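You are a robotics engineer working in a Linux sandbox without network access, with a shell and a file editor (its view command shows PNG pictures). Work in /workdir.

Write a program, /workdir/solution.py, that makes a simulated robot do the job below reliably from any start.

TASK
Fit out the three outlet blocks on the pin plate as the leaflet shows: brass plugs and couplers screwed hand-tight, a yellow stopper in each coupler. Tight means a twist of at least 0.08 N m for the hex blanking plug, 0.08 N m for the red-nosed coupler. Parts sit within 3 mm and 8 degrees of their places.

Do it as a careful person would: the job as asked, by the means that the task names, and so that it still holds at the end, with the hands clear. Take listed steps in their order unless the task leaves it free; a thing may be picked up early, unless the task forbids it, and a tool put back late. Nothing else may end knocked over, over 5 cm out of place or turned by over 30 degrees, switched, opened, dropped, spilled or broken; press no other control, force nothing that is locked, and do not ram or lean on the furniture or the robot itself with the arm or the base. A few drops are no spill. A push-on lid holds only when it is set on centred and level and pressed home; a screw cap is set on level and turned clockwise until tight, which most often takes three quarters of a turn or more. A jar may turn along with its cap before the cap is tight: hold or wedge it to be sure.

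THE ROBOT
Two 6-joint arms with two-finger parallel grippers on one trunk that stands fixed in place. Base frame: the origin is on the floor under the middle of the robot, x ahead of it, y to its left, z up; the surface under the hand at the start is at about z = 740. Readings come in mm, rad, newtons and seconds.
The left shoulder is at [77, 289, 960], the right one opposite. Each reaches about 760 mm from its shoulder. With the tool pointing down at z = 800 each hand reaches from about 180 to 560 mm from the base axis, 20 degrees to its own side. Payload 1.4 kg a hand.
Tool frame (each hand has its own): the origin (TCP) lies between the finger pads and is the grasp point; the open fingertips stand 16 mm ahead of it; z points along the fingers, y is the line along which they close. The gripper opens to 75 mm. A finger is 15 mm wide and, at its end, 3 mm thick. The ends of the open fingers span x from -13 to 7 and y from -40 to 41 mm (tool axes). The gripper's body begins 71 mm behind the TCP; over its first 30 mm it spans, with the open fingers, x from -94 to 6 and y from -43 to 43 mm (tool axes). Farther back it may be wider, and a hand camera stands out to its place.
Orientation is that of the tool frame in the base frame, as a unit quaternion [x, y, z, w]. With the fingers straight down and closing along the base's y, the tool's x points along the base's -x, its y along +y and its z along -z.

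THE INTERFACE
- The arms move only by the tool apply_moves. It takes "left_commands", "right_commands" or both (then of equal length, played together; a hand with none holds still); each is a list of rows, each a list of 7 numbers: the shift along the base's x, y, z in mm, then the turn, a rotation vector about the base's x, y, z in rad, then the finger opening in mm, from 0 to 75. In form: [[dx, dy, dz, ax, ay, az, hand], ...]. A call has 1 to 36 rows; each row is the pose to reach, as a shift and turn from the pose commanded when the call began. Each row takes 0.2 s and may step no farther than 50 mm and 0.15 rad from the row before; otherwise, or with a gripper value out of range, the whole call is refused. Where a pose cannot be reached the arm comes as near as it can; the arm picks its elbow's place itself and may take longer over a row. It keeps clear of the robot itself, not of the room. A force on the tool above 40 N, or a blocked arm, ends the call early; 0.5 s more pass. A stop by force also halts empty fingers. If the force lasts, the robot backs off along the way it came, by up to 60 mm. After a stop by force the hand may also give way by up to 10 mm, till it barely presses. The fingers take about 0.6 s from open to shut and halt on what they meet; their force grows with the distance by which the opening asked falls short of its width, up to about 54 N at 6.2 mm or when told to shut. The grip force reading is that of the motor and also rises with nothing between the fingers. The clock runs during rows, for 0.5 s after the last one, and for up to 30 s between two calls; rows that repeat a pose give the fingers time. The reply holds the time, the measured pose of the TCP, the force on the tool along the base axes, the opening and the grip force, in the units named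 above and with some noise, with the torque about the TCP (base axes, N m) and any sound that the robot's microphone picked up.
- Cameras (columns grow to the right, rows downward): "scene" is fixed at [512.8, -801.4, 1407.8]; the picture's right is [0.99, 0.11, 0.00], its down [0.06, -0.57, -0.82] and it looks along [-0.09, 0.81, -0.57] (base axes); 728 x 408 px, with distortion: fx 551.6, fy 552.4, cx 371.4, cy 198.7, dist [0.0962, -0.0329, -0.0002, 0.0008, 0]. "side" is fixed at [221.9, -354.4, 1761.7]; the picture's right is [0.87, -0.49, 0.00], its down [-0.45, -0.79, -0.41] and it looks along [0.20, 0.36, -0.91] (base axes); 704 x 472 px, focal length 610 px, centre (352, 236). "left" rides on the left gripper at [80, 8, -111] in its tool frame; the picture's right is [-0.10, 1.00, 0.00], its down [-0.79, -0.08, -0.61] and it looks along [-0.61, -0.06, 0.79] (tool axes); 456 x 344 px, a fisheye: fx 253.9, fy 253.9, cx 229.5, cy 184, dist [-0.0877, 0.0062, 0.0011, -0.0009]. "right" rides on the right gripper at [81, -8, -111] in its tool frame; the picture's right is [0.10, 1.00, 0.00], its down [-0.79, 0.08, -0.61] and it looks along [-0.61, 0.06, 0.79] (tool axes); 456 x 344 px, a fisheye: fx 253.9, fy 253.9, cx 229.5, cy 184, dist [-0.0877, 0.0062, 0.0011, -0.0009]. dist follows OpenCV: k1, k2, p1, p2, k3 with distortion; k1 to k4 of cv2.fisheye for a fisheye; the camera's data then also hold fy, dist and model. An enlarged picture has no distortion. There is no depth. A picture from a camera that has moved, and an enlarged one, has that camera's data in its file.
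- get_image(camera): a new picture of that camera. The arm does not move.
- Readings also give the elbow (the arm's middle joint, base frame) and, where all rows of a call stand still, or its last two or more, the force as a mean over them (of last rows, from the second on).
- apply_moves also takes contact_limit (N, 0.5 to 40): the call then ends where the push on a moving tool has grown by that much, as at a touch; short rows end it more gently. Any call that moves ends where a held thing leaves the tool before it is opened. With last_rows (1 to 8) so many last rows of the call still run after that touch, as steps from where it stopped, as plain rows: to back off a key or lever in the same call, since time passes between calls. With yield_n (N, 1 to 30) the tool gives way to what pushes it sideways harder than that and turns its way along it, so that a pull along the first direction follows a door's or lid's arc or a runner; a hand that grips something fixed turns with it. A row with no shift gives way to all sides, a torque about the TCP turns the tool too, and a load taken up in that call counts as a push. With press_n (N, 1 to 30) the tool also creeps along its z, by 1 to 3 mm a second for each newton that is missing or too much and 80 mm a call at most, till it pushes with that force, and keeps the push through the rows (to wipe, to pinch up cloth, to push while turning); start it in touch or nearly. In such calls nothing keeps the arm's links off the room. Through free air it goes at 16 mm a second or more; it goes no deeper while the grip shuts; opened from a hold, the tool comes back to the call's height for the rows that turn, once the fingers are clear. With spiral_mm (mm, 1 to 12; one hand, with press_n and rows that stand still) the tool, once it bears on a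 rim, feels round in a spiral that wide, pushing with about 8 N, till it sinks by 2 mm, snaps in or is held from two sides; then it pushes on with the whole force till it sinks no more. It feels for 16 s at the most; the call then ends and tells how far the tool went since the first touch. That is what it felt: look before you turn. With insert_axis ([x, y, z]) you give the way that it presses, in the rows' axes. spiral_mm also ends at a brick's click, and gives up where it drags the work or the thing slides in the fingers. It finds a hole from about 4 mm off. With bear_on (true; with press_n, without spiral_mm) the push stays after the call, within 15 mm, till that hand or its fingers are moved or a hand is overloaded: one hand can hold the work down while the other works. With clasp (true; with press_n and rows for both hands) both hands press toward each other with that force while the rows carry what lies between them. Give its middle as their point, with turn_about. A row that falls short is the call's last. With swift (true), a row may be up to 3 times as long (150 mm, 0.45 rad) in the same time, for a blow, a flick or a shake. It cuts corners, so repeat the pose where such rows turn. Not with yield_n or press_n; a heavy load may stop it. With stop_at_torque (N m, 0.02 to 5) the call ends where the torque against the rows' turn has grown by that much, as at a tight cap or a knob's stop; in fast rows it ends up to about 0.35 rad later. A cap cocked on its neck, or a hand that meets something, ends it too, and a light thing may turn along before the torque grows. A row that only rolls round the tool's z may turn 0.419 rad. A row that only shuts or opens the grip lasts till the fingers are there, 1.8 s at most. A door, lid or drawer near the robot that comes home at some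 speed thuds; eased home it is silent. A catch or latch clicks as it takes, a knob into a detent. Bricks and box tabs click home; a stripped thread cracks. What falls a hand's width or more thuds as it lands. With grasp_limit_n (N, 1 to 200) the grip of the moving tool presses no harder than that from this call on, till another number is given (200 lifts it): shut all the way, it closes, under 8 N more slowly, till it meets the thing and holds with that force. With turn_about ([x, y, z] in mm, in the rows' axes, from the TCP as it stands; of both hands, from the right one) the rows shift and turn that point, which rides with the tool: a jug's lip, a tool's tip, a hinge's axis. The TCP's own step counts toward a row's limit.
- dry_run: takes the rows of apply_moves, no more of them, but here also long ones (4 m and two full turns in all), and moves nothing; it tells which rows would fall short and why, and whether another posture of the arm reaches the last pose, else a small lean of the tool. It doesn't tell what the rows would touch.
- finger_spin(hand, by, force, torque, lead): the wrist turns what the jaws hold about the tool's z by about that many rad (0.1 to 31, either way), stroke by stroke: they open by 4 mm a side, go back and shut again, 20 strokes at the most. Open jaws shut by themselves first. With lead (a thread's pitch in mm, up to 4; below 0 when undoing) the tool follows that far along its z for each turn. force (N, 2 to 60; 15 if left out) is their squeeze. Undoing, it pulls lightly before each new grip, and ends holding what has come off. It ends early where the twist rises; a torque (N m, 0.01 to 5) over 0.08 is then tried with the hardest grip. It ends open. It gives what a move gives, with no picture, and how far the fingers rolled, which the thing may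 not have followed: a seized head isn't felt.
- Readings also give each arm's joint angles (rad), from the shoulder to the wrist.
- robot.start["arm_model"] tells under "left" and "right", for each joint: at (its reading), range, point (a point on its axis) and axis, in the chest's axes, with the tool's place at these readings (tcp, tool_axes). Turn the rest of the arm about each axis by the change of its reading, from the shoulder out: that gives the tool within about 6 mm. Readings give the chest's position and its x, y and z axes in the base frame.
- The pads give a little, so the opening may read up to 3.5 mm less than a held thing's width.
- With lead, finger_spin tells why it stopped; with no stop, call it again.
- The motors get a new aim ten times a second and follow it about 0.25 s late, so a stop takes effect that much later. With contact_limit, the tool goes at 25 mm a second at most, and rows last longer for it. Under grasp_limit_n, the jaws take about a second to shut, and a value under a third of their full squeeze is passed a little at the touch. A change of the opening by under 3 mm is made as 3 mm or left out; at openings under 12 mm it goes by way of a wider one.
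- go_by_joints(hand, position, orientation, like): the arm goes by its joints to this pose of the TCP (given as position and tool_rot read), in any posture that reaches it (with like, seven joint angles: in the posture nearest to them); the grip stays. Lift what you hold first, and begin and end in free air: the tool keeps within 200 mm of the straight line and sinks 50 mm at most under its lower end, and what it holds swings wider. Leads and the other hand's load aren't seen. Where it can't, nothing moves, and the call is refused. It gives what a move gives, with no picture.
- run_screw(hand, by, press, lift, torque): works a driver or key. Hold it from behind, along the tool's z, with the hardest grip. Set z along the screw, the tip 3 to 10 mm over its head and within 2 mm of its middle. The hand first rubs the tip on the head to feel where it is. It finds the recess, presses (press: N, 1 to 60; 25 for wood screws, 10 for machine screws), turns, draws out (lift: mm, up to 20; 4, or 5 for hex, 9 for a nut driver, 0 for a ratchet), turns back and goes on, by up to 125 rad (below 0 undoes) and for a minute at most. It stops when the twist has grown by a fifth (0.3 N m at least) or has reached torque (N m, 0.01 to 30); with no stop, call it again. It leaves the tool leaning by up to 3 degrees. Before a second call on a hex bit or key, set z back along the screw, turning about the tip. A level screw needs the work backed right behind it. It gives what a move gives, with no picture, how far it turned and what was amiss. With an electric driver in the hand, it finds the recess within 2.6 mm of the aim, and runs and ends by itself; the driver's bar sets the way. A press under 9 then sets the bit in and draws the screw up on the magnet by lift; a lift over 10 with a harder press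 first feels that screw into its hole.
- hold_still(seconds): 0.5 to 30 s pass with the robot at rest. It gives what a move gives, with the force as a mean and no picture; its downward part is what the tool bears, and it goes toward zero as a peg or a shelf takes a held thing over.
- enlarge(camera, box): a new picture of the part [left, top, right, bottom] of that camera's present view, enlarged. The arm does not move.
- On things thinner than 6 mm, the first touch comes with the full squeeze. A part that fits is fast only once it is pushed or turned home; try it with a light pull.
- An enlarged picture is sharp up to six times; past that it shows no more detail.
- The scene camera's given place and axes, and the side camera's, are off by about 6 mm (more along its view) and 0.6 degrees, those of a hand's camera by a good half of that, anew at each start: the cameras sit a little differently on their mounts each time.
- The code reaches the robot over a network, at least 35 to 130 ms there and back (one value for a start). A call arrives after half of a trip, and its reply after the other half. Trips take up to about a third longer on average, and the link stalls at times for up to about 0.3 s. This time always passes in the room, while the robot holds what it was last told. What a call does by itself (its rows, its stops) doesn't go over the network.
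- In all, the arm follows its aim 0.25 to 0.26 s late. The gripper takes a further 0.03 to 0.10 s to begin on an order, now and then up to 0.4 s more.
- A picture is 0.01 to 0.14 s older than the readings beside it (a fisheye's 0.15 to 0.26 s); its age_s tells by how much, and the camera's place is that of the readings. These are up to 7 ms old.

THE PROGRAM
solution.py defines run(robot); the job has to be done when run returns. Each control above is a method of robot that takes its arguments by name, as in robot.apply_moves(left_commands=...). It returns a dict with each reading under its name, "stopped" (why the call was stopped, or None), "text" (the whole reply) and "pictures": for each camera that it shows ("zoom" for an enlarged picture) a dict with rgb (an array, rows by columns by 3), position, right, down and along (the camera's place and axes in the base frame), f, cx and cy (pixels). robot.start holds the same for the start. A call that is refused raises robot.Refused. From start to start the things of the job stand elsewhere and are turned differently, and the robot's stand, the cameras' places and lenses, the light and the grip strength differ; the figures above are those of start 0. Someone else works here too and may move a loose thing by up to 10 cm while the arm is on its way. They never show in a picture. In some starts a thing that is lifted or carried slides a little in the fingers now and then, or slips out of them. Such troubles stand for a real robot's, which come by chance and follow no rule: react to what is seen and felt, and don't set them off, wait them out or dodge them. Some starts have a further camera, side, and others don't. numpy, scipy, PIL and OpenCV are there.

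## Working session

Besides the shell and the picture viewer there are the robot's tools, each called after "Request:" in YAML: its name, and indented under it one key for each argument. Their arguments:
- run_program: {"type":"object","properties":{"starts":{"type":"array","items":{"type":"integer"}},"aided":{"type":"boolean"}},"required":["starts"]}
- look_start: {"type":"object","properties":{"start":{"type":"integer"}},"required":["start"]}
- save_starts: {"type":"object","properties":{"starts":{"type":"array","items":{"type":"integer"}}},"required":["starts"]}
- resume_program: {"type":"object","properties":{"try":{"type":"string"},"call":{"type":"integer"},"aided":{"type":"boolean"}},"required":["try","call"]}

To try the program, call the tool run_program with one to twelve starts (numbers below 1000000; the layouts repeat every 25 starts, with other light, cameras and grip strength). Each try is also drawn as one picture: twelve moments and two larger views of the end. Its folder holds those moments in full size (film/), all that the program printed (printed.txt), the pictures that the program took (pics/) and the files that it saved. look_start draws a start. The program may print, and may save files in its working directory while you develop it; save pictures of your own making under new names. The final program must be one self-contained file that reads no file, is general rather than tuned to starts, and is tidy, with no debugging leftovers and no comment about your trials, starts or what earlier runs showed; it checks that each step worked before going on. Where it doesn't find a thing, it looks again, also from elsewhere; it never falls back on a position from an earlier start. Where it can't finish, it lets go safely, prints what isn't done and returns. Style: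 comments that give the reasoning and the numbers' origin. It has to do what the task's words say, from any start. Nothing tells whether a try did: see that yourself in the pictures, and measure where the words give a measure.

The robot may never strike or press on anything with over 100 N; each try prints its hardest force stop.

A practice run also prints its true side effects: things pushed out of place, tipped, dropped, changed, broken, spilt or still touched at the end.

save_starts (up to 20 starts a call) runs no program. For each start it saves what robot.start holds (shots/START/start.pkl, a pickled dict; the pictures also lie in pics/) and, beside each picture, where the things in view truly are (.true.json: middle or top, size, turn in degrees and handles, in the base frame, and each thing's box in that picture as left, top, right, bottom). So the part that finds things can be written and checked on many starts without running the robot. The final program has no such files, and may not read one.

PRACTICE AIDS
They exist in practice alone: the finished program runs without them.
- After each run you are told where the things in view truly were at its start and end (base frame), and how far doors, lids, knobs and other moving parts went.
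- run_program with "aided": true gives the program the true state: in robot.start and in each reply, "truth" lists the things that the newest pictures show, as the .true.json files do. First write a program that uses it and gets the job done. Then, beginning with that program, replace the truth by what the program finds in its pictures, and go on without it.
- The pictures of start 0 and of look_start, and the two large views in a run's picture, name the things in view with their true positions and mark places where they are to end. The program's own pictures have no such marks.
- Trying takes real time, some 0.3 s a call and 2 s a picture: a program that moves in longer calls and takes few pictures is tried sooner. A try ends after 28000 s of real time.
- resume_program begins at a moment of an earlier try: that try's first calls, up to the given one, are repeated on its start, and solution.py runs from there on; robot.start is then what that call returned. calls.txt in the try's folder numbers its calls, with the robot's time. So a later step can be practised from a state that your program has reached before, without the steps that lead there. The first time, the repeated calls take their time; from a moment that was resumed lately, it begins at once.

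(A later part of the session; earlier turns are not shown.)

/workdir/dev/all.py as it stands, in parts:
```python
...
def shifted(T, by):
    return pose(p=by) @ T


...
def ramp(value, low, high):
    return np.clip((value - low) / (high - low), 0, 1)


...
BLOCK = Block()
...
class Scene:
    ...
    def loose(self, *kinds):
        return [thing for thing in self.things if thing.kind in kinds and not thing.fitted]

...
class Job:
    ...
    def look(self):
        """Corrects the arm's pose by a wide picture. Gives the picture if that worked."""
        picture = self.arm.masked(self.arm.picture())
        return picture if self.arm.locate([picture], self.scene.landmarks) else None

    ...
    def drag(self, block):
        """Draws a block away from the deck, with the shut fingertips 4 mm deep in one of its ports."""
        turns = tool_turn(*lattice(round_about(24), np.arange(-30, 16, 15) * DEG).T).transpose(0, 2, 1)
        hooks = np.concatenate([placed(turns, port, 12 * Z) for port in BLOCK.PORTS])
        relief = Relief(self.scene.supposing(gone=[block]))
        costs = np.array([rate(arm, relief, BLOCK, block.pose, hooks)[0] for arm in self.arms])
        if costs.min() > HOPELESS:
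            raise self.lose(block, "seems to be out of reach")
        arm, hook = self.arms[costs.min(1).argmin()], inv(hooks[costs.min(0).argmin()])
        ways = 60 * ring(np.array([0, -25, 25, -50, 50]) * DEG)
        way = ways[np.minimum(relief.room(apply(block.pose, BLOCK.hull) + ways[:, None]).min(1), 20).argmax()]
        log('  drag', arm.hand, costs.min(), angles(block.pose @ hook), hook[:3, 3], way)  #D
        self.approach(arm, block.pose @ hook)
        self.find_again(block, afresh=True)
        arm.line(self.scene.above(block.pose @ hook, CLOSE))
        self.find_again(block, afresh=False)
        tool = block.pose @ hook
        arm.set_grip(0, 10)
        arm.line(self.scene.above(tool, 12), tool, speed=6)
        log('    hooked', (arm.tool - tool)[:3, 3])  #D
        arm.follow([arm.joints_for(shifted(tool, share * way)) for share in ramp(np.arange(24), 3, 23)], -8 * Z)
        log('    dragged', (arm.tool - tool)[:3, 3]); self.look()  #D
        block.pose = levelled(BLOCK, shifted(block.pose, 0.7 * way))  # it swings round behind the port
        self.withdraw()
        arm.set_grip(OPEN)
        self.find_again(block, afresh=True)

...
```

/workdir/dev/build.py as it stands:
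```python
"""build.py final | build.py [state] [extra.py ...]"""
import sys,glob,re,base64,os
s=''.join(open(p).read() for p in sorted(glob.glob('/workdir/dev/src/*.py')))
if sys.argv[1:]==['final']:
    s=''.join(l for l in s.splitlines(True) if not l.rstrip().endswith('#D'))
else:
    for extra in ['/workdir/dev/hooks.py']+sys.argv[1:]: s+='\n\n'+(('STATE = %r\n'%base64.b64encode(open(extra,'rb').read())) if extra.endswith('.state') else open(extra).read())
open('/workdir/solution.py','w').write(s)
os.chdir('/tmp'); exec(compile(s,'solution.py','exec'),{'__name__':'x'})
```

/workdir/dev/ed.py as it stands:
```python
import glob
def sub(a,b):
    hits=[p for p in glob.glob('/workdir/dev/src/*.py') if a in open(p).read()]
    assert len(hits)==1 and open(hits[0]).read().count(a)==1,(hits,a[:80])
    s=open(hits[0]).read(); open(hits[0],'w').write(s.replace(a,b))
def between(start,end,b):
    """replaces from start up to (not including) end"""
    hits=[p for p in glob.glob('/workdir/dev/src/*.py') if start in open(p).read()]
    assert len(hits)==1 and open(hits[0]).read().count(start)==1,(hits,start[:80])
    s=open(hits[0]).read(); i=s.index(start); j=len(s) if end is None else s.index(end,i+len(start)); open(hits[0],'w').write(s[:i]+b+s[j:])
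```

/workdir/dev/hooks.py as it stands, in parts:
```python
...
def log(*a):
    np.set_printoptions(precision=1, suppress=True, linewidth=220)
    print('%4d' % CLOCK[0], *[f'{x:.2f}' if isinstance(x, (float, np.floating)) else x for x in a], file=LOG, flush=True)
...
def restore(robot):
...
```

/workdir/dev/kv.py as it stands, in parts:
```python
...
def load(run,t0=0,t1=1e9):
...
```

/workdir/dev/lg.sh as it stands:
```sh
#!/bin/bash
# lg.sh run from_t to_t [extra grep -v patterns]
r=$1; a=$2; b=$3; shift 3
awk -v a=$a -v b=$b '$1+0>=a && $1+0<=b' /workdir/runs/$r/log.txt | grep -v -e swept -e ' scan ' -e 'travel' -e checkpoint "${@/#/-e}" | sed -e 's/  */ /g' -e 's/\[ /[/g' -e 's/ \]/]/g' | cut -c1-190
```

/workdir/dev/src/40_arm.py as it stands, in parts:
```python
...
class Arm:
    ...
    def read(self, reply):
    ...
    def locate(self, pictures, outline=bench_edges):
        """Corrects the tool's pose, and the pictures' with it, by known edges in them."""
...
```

```bash
cd /workdir; dev/lg.sh 032_start66 170 290 locate view register slide | cut -c1-200; python3 dev/kv.py 032_start66 185 200 locate again plain
```

```text
 178 again [0.77, 0.7] block at [-156.4 166.4 764.2] tilt 18 dir 104 | true block off [-1.4 -0.6 0.2] yaw 104 tilt 18 moved [-0.7 -0.2 0.3]
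 182 again [0.6] block at [-155.8 166.4 763.7] tilt 16 dir 104 | true block off [-0.8 -0.6 -0.3] yaw 104 tilt 18 moved [0.6 -0.1 -0.5]
 190 hooked [-2.1 0.9 4.4]
 196 dragged [31.4 7.7 3.6]
 201 again [0.23, 0.84] block at [-133.7 170.9 763.5] tilt 1 dir 109 | true block off [0.3 -0.1 -1.5] yaw 109 tilt 0 moved [-19.9 4.6 -1.6]
 201 drag left 0.01 yaw 4 lean 0 cant 1 [-20.1 -0. 38.] [60. 0. 0.]
 205 again [0.84, 0.84] block at [-134.7 170.3 763.9] tilt 0 dir 109 | true block off [-0.7 -0.7 -1.1] yaw 109 tilt 0 moved [-1. -0.6 0.4]
 208 again [0.8] block at [-133.4 170.1 764.9] tilt 0 dir 109 | true block off [0.6 -0.9 -0.1] yaw 109 tilt 0 moved [1.3 -0.2 1.]
 217 hooked [-0. -0.9 1.3]
 223 dragged [18.2 6.5 0.6]
 228 again [0.07, 0.84] block at [-120. 173.1 764.9] tilt 1 dir 118 | true block off [-1. 0.1 -0.1] yaw 118 tilt 0 moved [-28.7 3. -0.1]
 228 pick left cost 5.76 block at [-120. 173.1 764.9] tilt 1 dir 118 | true block off [-1. 0.1 -0.1] yaw 118 tilt 0 yaw -62 lean -20 cant -0 pinch [-3. 0. 11.] axis [0.3 0. -0.9]
 234 again [0.83, 0.82] block at [-118.8 172.8 763.8] tilt 1 dir 118 | true block off [0.2 -0.2 -1.2] yaw 118 tilt 0 moved [1.2 -0.3 -1.1]
 234 take cost 6.35 yaw -62 lean -20 cant 0 pinch [-3. 0. 11.] axis [0.3 0. -0.9]
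 237 again [0.77] block at [-118.8 172.5 764.1] tilt 1 dir 118 | true block off [0.2 -0.5 -0.9] yaw 118 tilt 0 moved [0.1 -0.3 0.3]
 240 at grasp [-1.6 0.9 -0.4]
 241 shut [-1.9 0.6 -0.8] w 50.80
 244 gauge [0.63, 0.61, 0.54] shift [0. -0. 0.3] turn [-0.1 0. 0.2] pinch [-1.1 0. 11.2] w 50.80 block at [-114.5 163. 833.6] tilt 1 dir 118 | true block off [-1.5 -1. -0.4] yaw 118 tilt 0
 244 release cost 3.34 fit inf
 248 gauge [0.59, 0.54, 0.47] shift [0.3 0.1 -0.3] turn [-0.1 -0.6 0.1] pinch [-1.2 0.1 10.9] w 50.80 block at [-83.1 21.4 834.9] tilt 1 dir 90 | true block off [-0.1 -2.6 -1.1] yaw 90 tilt 
 248 put block at [-84. 22. 765.5] tilt 1 dir 90 | true block off [-1. -2. -70.5] yaw 90 tilt 1 yaw -90 lean -20 cant -0
 255 down [0. 1.2 -1.2] [0. -0.1 0.1]
 262 again [0.84, 0.84] block at [-84.5 22.4 763.3] tilt 1 dir 90 | true block off [0.5 -1.6 -1.7] yaw 90 tilt 0 moved [-0.4 -0.7 -1.7]
 262 pick right cost 0.49 block at [-84.5 22.4 763.3] tilt 1 dir 90 | true block off [0.5 -1.6 -1.7] yaw 90 tilt 0 yaw 90 lean 5 cant 0 pinch [-3. 0. 11.] axis [-0.1 0. -1.]
 274 again [0.84, 0.84] block at [-85.1 23.2 765.3] tilt 1 dir 90 | true block off [-0.1 -0.8 0.3] yaw 90 tilt 0 moved [-0.7 0.8 2.]
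 274 take cost 0.37 yaw 90 lean 5 cant 0 pinch [-3. 0. 11.] axis [-0.1 0. -1.]
 278 again [0.83] block at [-85.4 23.2 764.6] tilt 0 dir 90 | true block off [-0.4 -0.8 -0.4] yaw 90 tilt 0 moved [-0.3 -0. -0.7]
 280 at grasp [1.7 0.6 -0.3]
 282 shut [0.9 -0.3 -0.8] w 50.80
 285 gauge [0.7, 0.65, 0.58] shift [-0.3 0.1 -0.4] turn [0.3 0.2 0.3] pinch [-2.3 0. 9.8] w 50.80 block at [-86.4 22.7 833.] tilt 1 dir 90 | true block off [-0.4 -0.3 1.] yaw 90 tilt 1
 285 release cost 3.32 fit 0.43
 285 fit the block of the right outlet right yaw 0 lean 5 cant 0
1 [('locate', 196)]
```

View /tmp/kv.png

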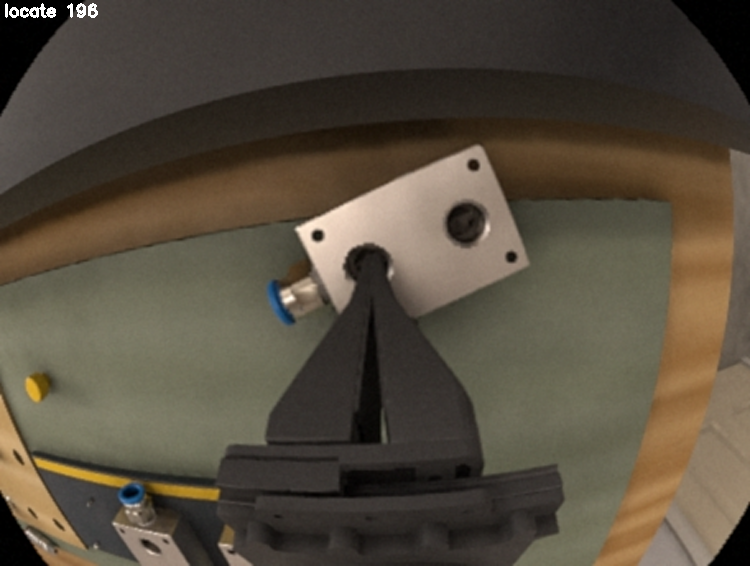

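```bash
cd /workdir && cat > /tmp/e.py <<'E'
exec(open('/workdir/dev/ed.py').read())
sub("ramp(np.arange(24), 3, 23)], -8 * Z)","ramp(np.arange(24), 3, 23)], -3.5 * Z)")
sub("shifted(block.pose, 0.7 * way))  # it swings round behind the port","shifted(block.pose, 0.7 * (arm.tool - tool)[:3, 3]))  # it swings round behind the port")
sub("log('    dragged', (arm.tool - tool)[:3, 3]); self.look()","log('    dragged', (arm.tool - tool)[:3, 3], arm.reply[arm.hand + '_ft_force']); self.look()")
E
python3 /tmp/e.py; cat > dev/s6.py <<'E'
def resume(robot):
    job = restore(robot); job.slot=job.slots[2]; b=job.scene.loose(BLOCK)[0]; job.drag(b); job.drag(b); log('END')
E
python3 dev/build.py runs/030_start66/slot2.state dev/s6.py
```

```text
(no output)
```

Request:
resume_program:
  try: "030_start66"
  call: 147
  aided: true

```text
start 66: the program ran to its end; ended at 227 s after 30 calls; force stops 0; side effects: none; picture: runs/033_start66/film.png
truly, at the start (base frame, mm): twin-port outlet block middle [418.0, 185.0, 765.0], turned 0.0 degrees; yellow dust stopper middle [175.0, -199.0, 749.0], turned 101.0 degrees; twin-port outlet block middle [418.0, 272.0, 765.0], turned 0.0 degrees; yellow dust stopper middle [266.0, -82.0, 761.0], turned 31.0 degrees; twin-port outlet block middle [190.0, 152.0, 764.0], turned 104.0 degrees; yellow dust stopper middle [260.0, -300.0, 761.0], turned -90.0 degrees; hex blanking plug middle [512.0, -144.0, 751.0], turned 123.0 degrees; red-nosed coupler middle [525.0, -61.0, 749.0], turned 16.0 degrees; hex blanking plug middle [345.0, -245.0, 763.0], turned -90.0 degrees; red-nosed coupler middle [482.0, -273.0, 762.0], turned -19.0 degrees; hex blanking plug middle [181.0, -352.0, 749.0], turned 96.0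 degrees; red-nosed coupler middle [430.0, -300.0, 777.0], turned -90.0 degrees; pin plate middle [387.0, -15.0, 762.0], turned -90.0 degrees; outlet parts board middle [345.0, -15.0, 749.0], turned -90.0 degrees; outlet block leaflet middle [672.0, -36.0, 873.0], turned -90.0 degrees
truly, at the end (base frame, mm): twin-port outlet block middle [383.0, -14.0, 776.0], turned 0.0 degrees; yellow dust stopper middle [175.0, -199.0, 749.0], turned 101.0 degrees; twin-port outlet block middle [384.0, 71.0, 776.0], turned 0.0 degrees; yellow dust stopper middle [266.0, -82.0, 761.0], turned 31.0 degrees; twin-port outlet block middle [237.0, 158.0, 765.0], turned 129.0 degrees; yellow dust stopper middle [260.0, -300.0, 761.0], turned -90.0 degrees; hex blanking plug middle [512.0, -144.0, 751.0], turned 123.0 degrees; red-nosed coupler middle [525.0, -61.0, 749.0], turned 16.0 degrees; hex blanking plug middle [345.0, -245.0, 763.0], turned -90.0 degrees; red-nosed coupler middle [482.0, -273.0, 762.0], turned -19.0 degrees; hex blanking plug middle [181.0, -352.0, 749.0], turned 96.0 degrees; red-nosed coupler middle [430.0, -300.0, 777.0], turned -90.0 degrees; outlet parts board middle [345.0, -15.0, 749.0], turned -90.0 degrees; pin plate middle [387.0, -15.0, 762.0], turned -90.0 degrees
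```

```bash
cd /workdir && dev/lg.sh 033_start66 0 290 locate view register slide | cut -c1-200; echo; dev/lg.sh 030_start56 1195 1235 locate view | cut -c1-220; grep -n " 121[0-9]\.\| 122[0-2]\." runs/030_start56/calls.txt | cut -c1-160 | head
```

```text
 0 true leaflet [672.0, -36.0, 873.0] -90.00
 0 true board [345. -15. 0.]
 0 drag left 1.64 yaw -1 lean -12 cant 4 [-21.7 -5.8 36.4] [60. 0. 0.]
 178 again [0.76, 0.68] block at [-156.4 166.4 764.2] tilt 18 dir 104 | true block off [-1.4 -0.6 0.2] yaw 104 tilt 18 moved [-0.7 -0.3 0.3]
 181 again [0.61] block at [-156. 166.5 763.5] tilt 15 dir 104 | true block off [-1. -0.5 -0.5] yaw 104 tilt 18 moved [0.3 0.1 -0.7]
 190 hooked [-0.9 0.1 5.]
 196 dragged [37.1 6.6 4.5] [-3.3, -0.4, 2.9]
 201 again [0.22, 0.85] block at [-129.2 169.7 763.] tilt 1 dir 118 | true block off [-0.2 0.7 -2.] yaw 118 tilt 0 moved [2.7 -1.1 -2.1]
 201 drag left 0.00 yaw -2 lean 0 cant 1 [-20.1 -0. 38.] [60. 0. 0.]
 204 again [0.84, 0.84] block at [-130.7 169.3 764.2] tilt 0 dir 118 | true block off [-1.7 0.3 -0.8] yaw 118 tilt 0 moved [-1.5 -0.4 1.3]
 207 again [0.81] block at [-129.6 168.8 765.1] tilt 0 dir 118 | true block off [-0.6 -0.2 0.1] yaw 118 tilt 0 moved [1.1 -0.5 0.8]
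 215 hooked [-0.4 -0.3 0.9]
 221 dragged [26.6 8.4 2.2] [-3.9, 0.5, 5.6]
 226 again [0.84, 0.83] block at [-108.7 172.9 764.7] tilt 1 dir 129 | true block off [-0.7 -0.1 -0.3] yaw 129 tilt 0 moved [4.6 -1.5 -0.3]
 226 END

1206 stroke 8 True [0. 120.] height 0.51 [0.8 -1. 3.5] w 18.60 T [-0.5 -1.7 1.2] lag [-0.2 1.7 0.1 1.4 0.3 -1.1]
1216 !! stopped in row 3 (left hand): the torque grew by the amount asked; the commanded pose is now the measured one []
1216 stroke 9 False [0. 3.7] height 0.50 [1.7 1. 3.4] w 18.20 T [0. 0.3 -0.3] lag [0. 0. 0. 0. 0. 0.]
1219 TRUE NEW PLACE block [96. -93. 817.] tilt 93
1219 TRUE NEW PLACE plug [112. -88. 824.] tilt 93
1220 TRUE NEW PLACE block [191. -17. 770.] tilt 89
1220 TRUE NEW PLACE plug [196. -35. 769.] tilt 89
1221 !! stopped in row 3 (left hand): the torque grew by the amount asked; the commanded pose is now the measured one []
1221 stroke 10 False [3.7 6.7] height 0.49 [1.4 1.4 0.5] w 18.60 T [0.5 0.1 0.2] lag [0. 0. 0. 0. 0. 0.]
1229 inspect 0.59 [-0.3 0.3 -0.1] slant 0.66 coupler at [69.7 85.3 807.] tilt 2 dir 138 | true coupler off [-0.3 -0.7 -0.] yaw -84 tilt 0
1229 SLOT 7 the coupler of the middle outlet
1229 pick right cost 8.28 coupler at [108.3 -326. 762.2] tilt 90 dir -1 | true coupler off [0.3 0. 0.2] yaw 89 tilt 91 yaw -1 lean 10 cant 15 pinch [0. 0. 11.1] axis [-1. 0. 0.2]
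637:637 1213.6 s apply_moves
638:638 1214.8 s apply_moves
639:639 1216.0 s apply_moves
640:640 1217.0 s apply_moves
641:641 1218.2 s apply_moves
642:642 1219.4 s apply_moves
643:643 1220.6 s apply_moves
644:644 1221.8 s apply_moves
```

```bash
cd /workdir && dev/lg.sh 030_start56 960 1062 locate view gauge | cut -c1-200 | tail -22; cat > /tmp/v.py <<'E'
__name__='x'; exec(open('/workdir/dev/kv.py').read())
last=None
for d in load('030_start56',1000,1240):
    r=[(t['name'][:4],(np.array(t['centre'])-d['board']).astype(int).tolist(),t['yaw'],t['tilt']) for t in d['truth'] if t['name'][:4] in('twin','hex ') and (t['centre']-d['board'])[1]<-10]
    if r!=last and r: print(int(d['t']),r); last=r
E
python3 /tmp/v.py
```

```text
 968 stroke 6 True [0. 120.] height 1.40 [0.6 0.6 2.8] w 17.90 T [0.2 -0.9 0.1] lag [0.2 1.5 0.5 0.7 -0.8 0.3]
 985 stroke 7 True [0. 120.] height 0.95 [-0.7 1. 2.3] w 17.90 T [0.3 -0.7 0.3] lag [0.1 1.6 0.2 0.8 -0.7 0.4]
1002 stroke 8 True [0. 120.] height 0.51 [0. 1. 1.6] w 17.90 T [-0.1 0.8 1.] lag [0.2 1.6 0.2 1.1 -0.5 1.]
1013 !! stopped in row 3 (right hand): the torque grew by the amount asked; the commanded pose is now the measured one []
1013 stroke 9 False [0. 6.9] height 0.48 [1. 1.4 3.] w 18.20 T [0.4 0.1 0.2] lag [0. 0. 0. 0. 0. 0.]
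1020 !! stopped in row 3 (right hand): the torque grew by the amount asked; the commanded pose is now the measured one []
1020 stroke 10 False [6.9 9.4] height 0.48 [1.3 3.1 3.6] w 18.60 T [0.8 0. 0.9] lag [0. 0. 0. 0. 0. 0.]
1028 inspect 0.37 [-0.2 0.1 0.7] slant 0.73 plug at [29.6 -84.9 793.7] tilt 0 dir 175 | true plug off [-0.4 -0.9 1.7] yaw 115 tilt 0
1028 SLOT 6 the coupler of the left outlet
1028 pick left cost 0.63 coupler at [-110.3 161.5 776.2] tilt 2 dir -50 | true coupler off [0.7 -0.5 -0.8] yaw 135 tilt 0 yaw -80 lean 30 cant 0 pinch [0. -0. 35.7] axis [-0.5 0. -0.9]
1044 again [0.54, 0.55] coupler at [-111. 161.4 776.9] tilt 1 dir 8 | true coupler off [-0. -0.6 -0.1] yaw 135 tilt 0 moved [-0.7 -0.2 0.7]
1044 take cost 0.63 yaw -82 lean 30 cant 0 pinch [0. -0. 35.7] axis [-0.5 0. -0.9]
1048 again [0.48] coupler at [-111. 162.3 777.2] tilt 0 dir 3 | true coupler off [-0. 0.3 0.2] yaw 135 tilt 0 moved [-0. 0.9 0.4]
1051 at grasp [-0.5 0.9 -0.3]
1052 shut [-0.8 0.6 -1.2] w 18.20
1055 release cost 3.24 fit 1.30
1055 fit the coupler of the left outlet left yaw 60 lean 32 cant -1
1028 [('twin', [38, -85, 776], -1.0, 0), ('hex ', [30, -84, 792], 115.0, 0)]
1229 [('twin', [191, -17, 770], 171.0, 89), ('hex ', [196, -35, 769], -10.0, 89)]
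```

```bash
cd /workdir && grep "TRUE NEW" runs/030_start56/log.txt | head; cat > /tmp/v.py <<'E'
__name__='x'; exec(open('/workdir/dev/kv.py').read())
for a,b in ((0,75),(1000,1210),(1222,1330)):
    S=set()
    for d in load('030_start56',a,b):
        S|={(t['name'][:4],*(np.array(t['centre'])-d['board']).astype(int).tolist(),t['yaw'],t['tilt']) for t in d['truth'] if t['name'][:4] in('yell','red-') and t['centre'][2]<790}
    print(a,sorted(S))
E
python3 /tmp/v.py; grep -h -B1 "register" runs/030*/log.txt | grep -c "locate.*True"; grep -B1 "register" runs/030*/log.txt | grep  "locate.*False" | cut -c1-80 | awk 'NR%6==1'; grep -B1 "register" runs/030_start56/log.txt | grep  "locate.*True" | awk '$1>1500 && $1<2000' | cut -c1-60 | head -5; ls runs/030_start56/pics | wc -l;  ls runs/030_start56/pics | tail -3; ls runs/030_start56/film
```

```text
1219 TRUE NEW PLACE block [ 96. -93. 817.] tilt 93
1219 TRUE NEW PLACE plug [112. -88. 824.] tilt 93
1220 TRUE NEW PLACE block [191. -17. 770.] tilt 89
1220 TRUE NEW PLACE plug [196. -35. 769.] tilt 89
1575 TRUE NEW PLACE coupler [  -3. -258.  767.] tilt 89
0 [('red-', 108, -326, 762, 89.0, 91), ('red-', 137, -38, 762, -155.0, 91), ('red-', 146, -182, 762, 60.0, 90), ('yell', -102, -119, 761, 98.0, 0), ('yell', -85, -285, 761, -90.0, 0), ('yell', -61, -92, 761, -170.0, 0)]
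1000 [('red-', -111, 162, 777, 135.0, 0), ('red-', 108, -326, 762, 89.0, 91), ('red-', 146, -182, 762, 60.0, 90), ('yell', -102, -119, 761, 98.0, 0), ('yell', -85, -285, 761, -90.0, 0), ('yell', -61, -92, 761, -170.0, 0)]
1222 [('red-', -86, -202, 783, -159.0, 0), ('red-', -20, -189, 767, 30.0, 89), ('red-', -15, -187, 783, 30.0, 91), ('red-', 108, -326, 762, 89.0, 91), ('red-', 146, -182, 762, 60.0, 90), ('yell', -102, -119, 761, 98.0, 0), ('yell', -85, -285, 761, -90.0, 0), ('yell', -61, -92, 761, -170.0, 0)]
321
runs/030_start55/log.txt-2164       locate left False 46 0.28 surprise 3.20 move
runs/030_start56/log.txt-1699       locate left False 19 0.25 surprise 2.76 move
runs/030_start56/log.txt-1732       locate left False 19 0.25 surprise 2.81 move
runs/030_start56/log.txt-1804       locate left False 16 0.21 surprise 1.28 move
runs/030_start56/log.txt-1837       locate left False 21 0.26 surprise 2.45 move
runs/030_start56/log.txt-1909       locate left False 25 0.30 surprise 2.65 move
runs/030_start56/log.txt-1980       locate left False 26 0.24 surprise 2.43 move
runs/030_start56/log.txt-1999       locate left False 19 0.27 surprise 2.44 move
runs/030_start56/log.txt-2032       locate left False 20 0.27 surprise 2.51 move
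954
995_zoom.png
997_left.json
997_left.png
00_0s.png
01_54s.png
02_116s.png
03_187s.png
04_292s.png
05_463s.png
06_757s.png
07_940s.png
08_1166s.png
09_1439s.png
10_1784s.png
11_2177s.png
```

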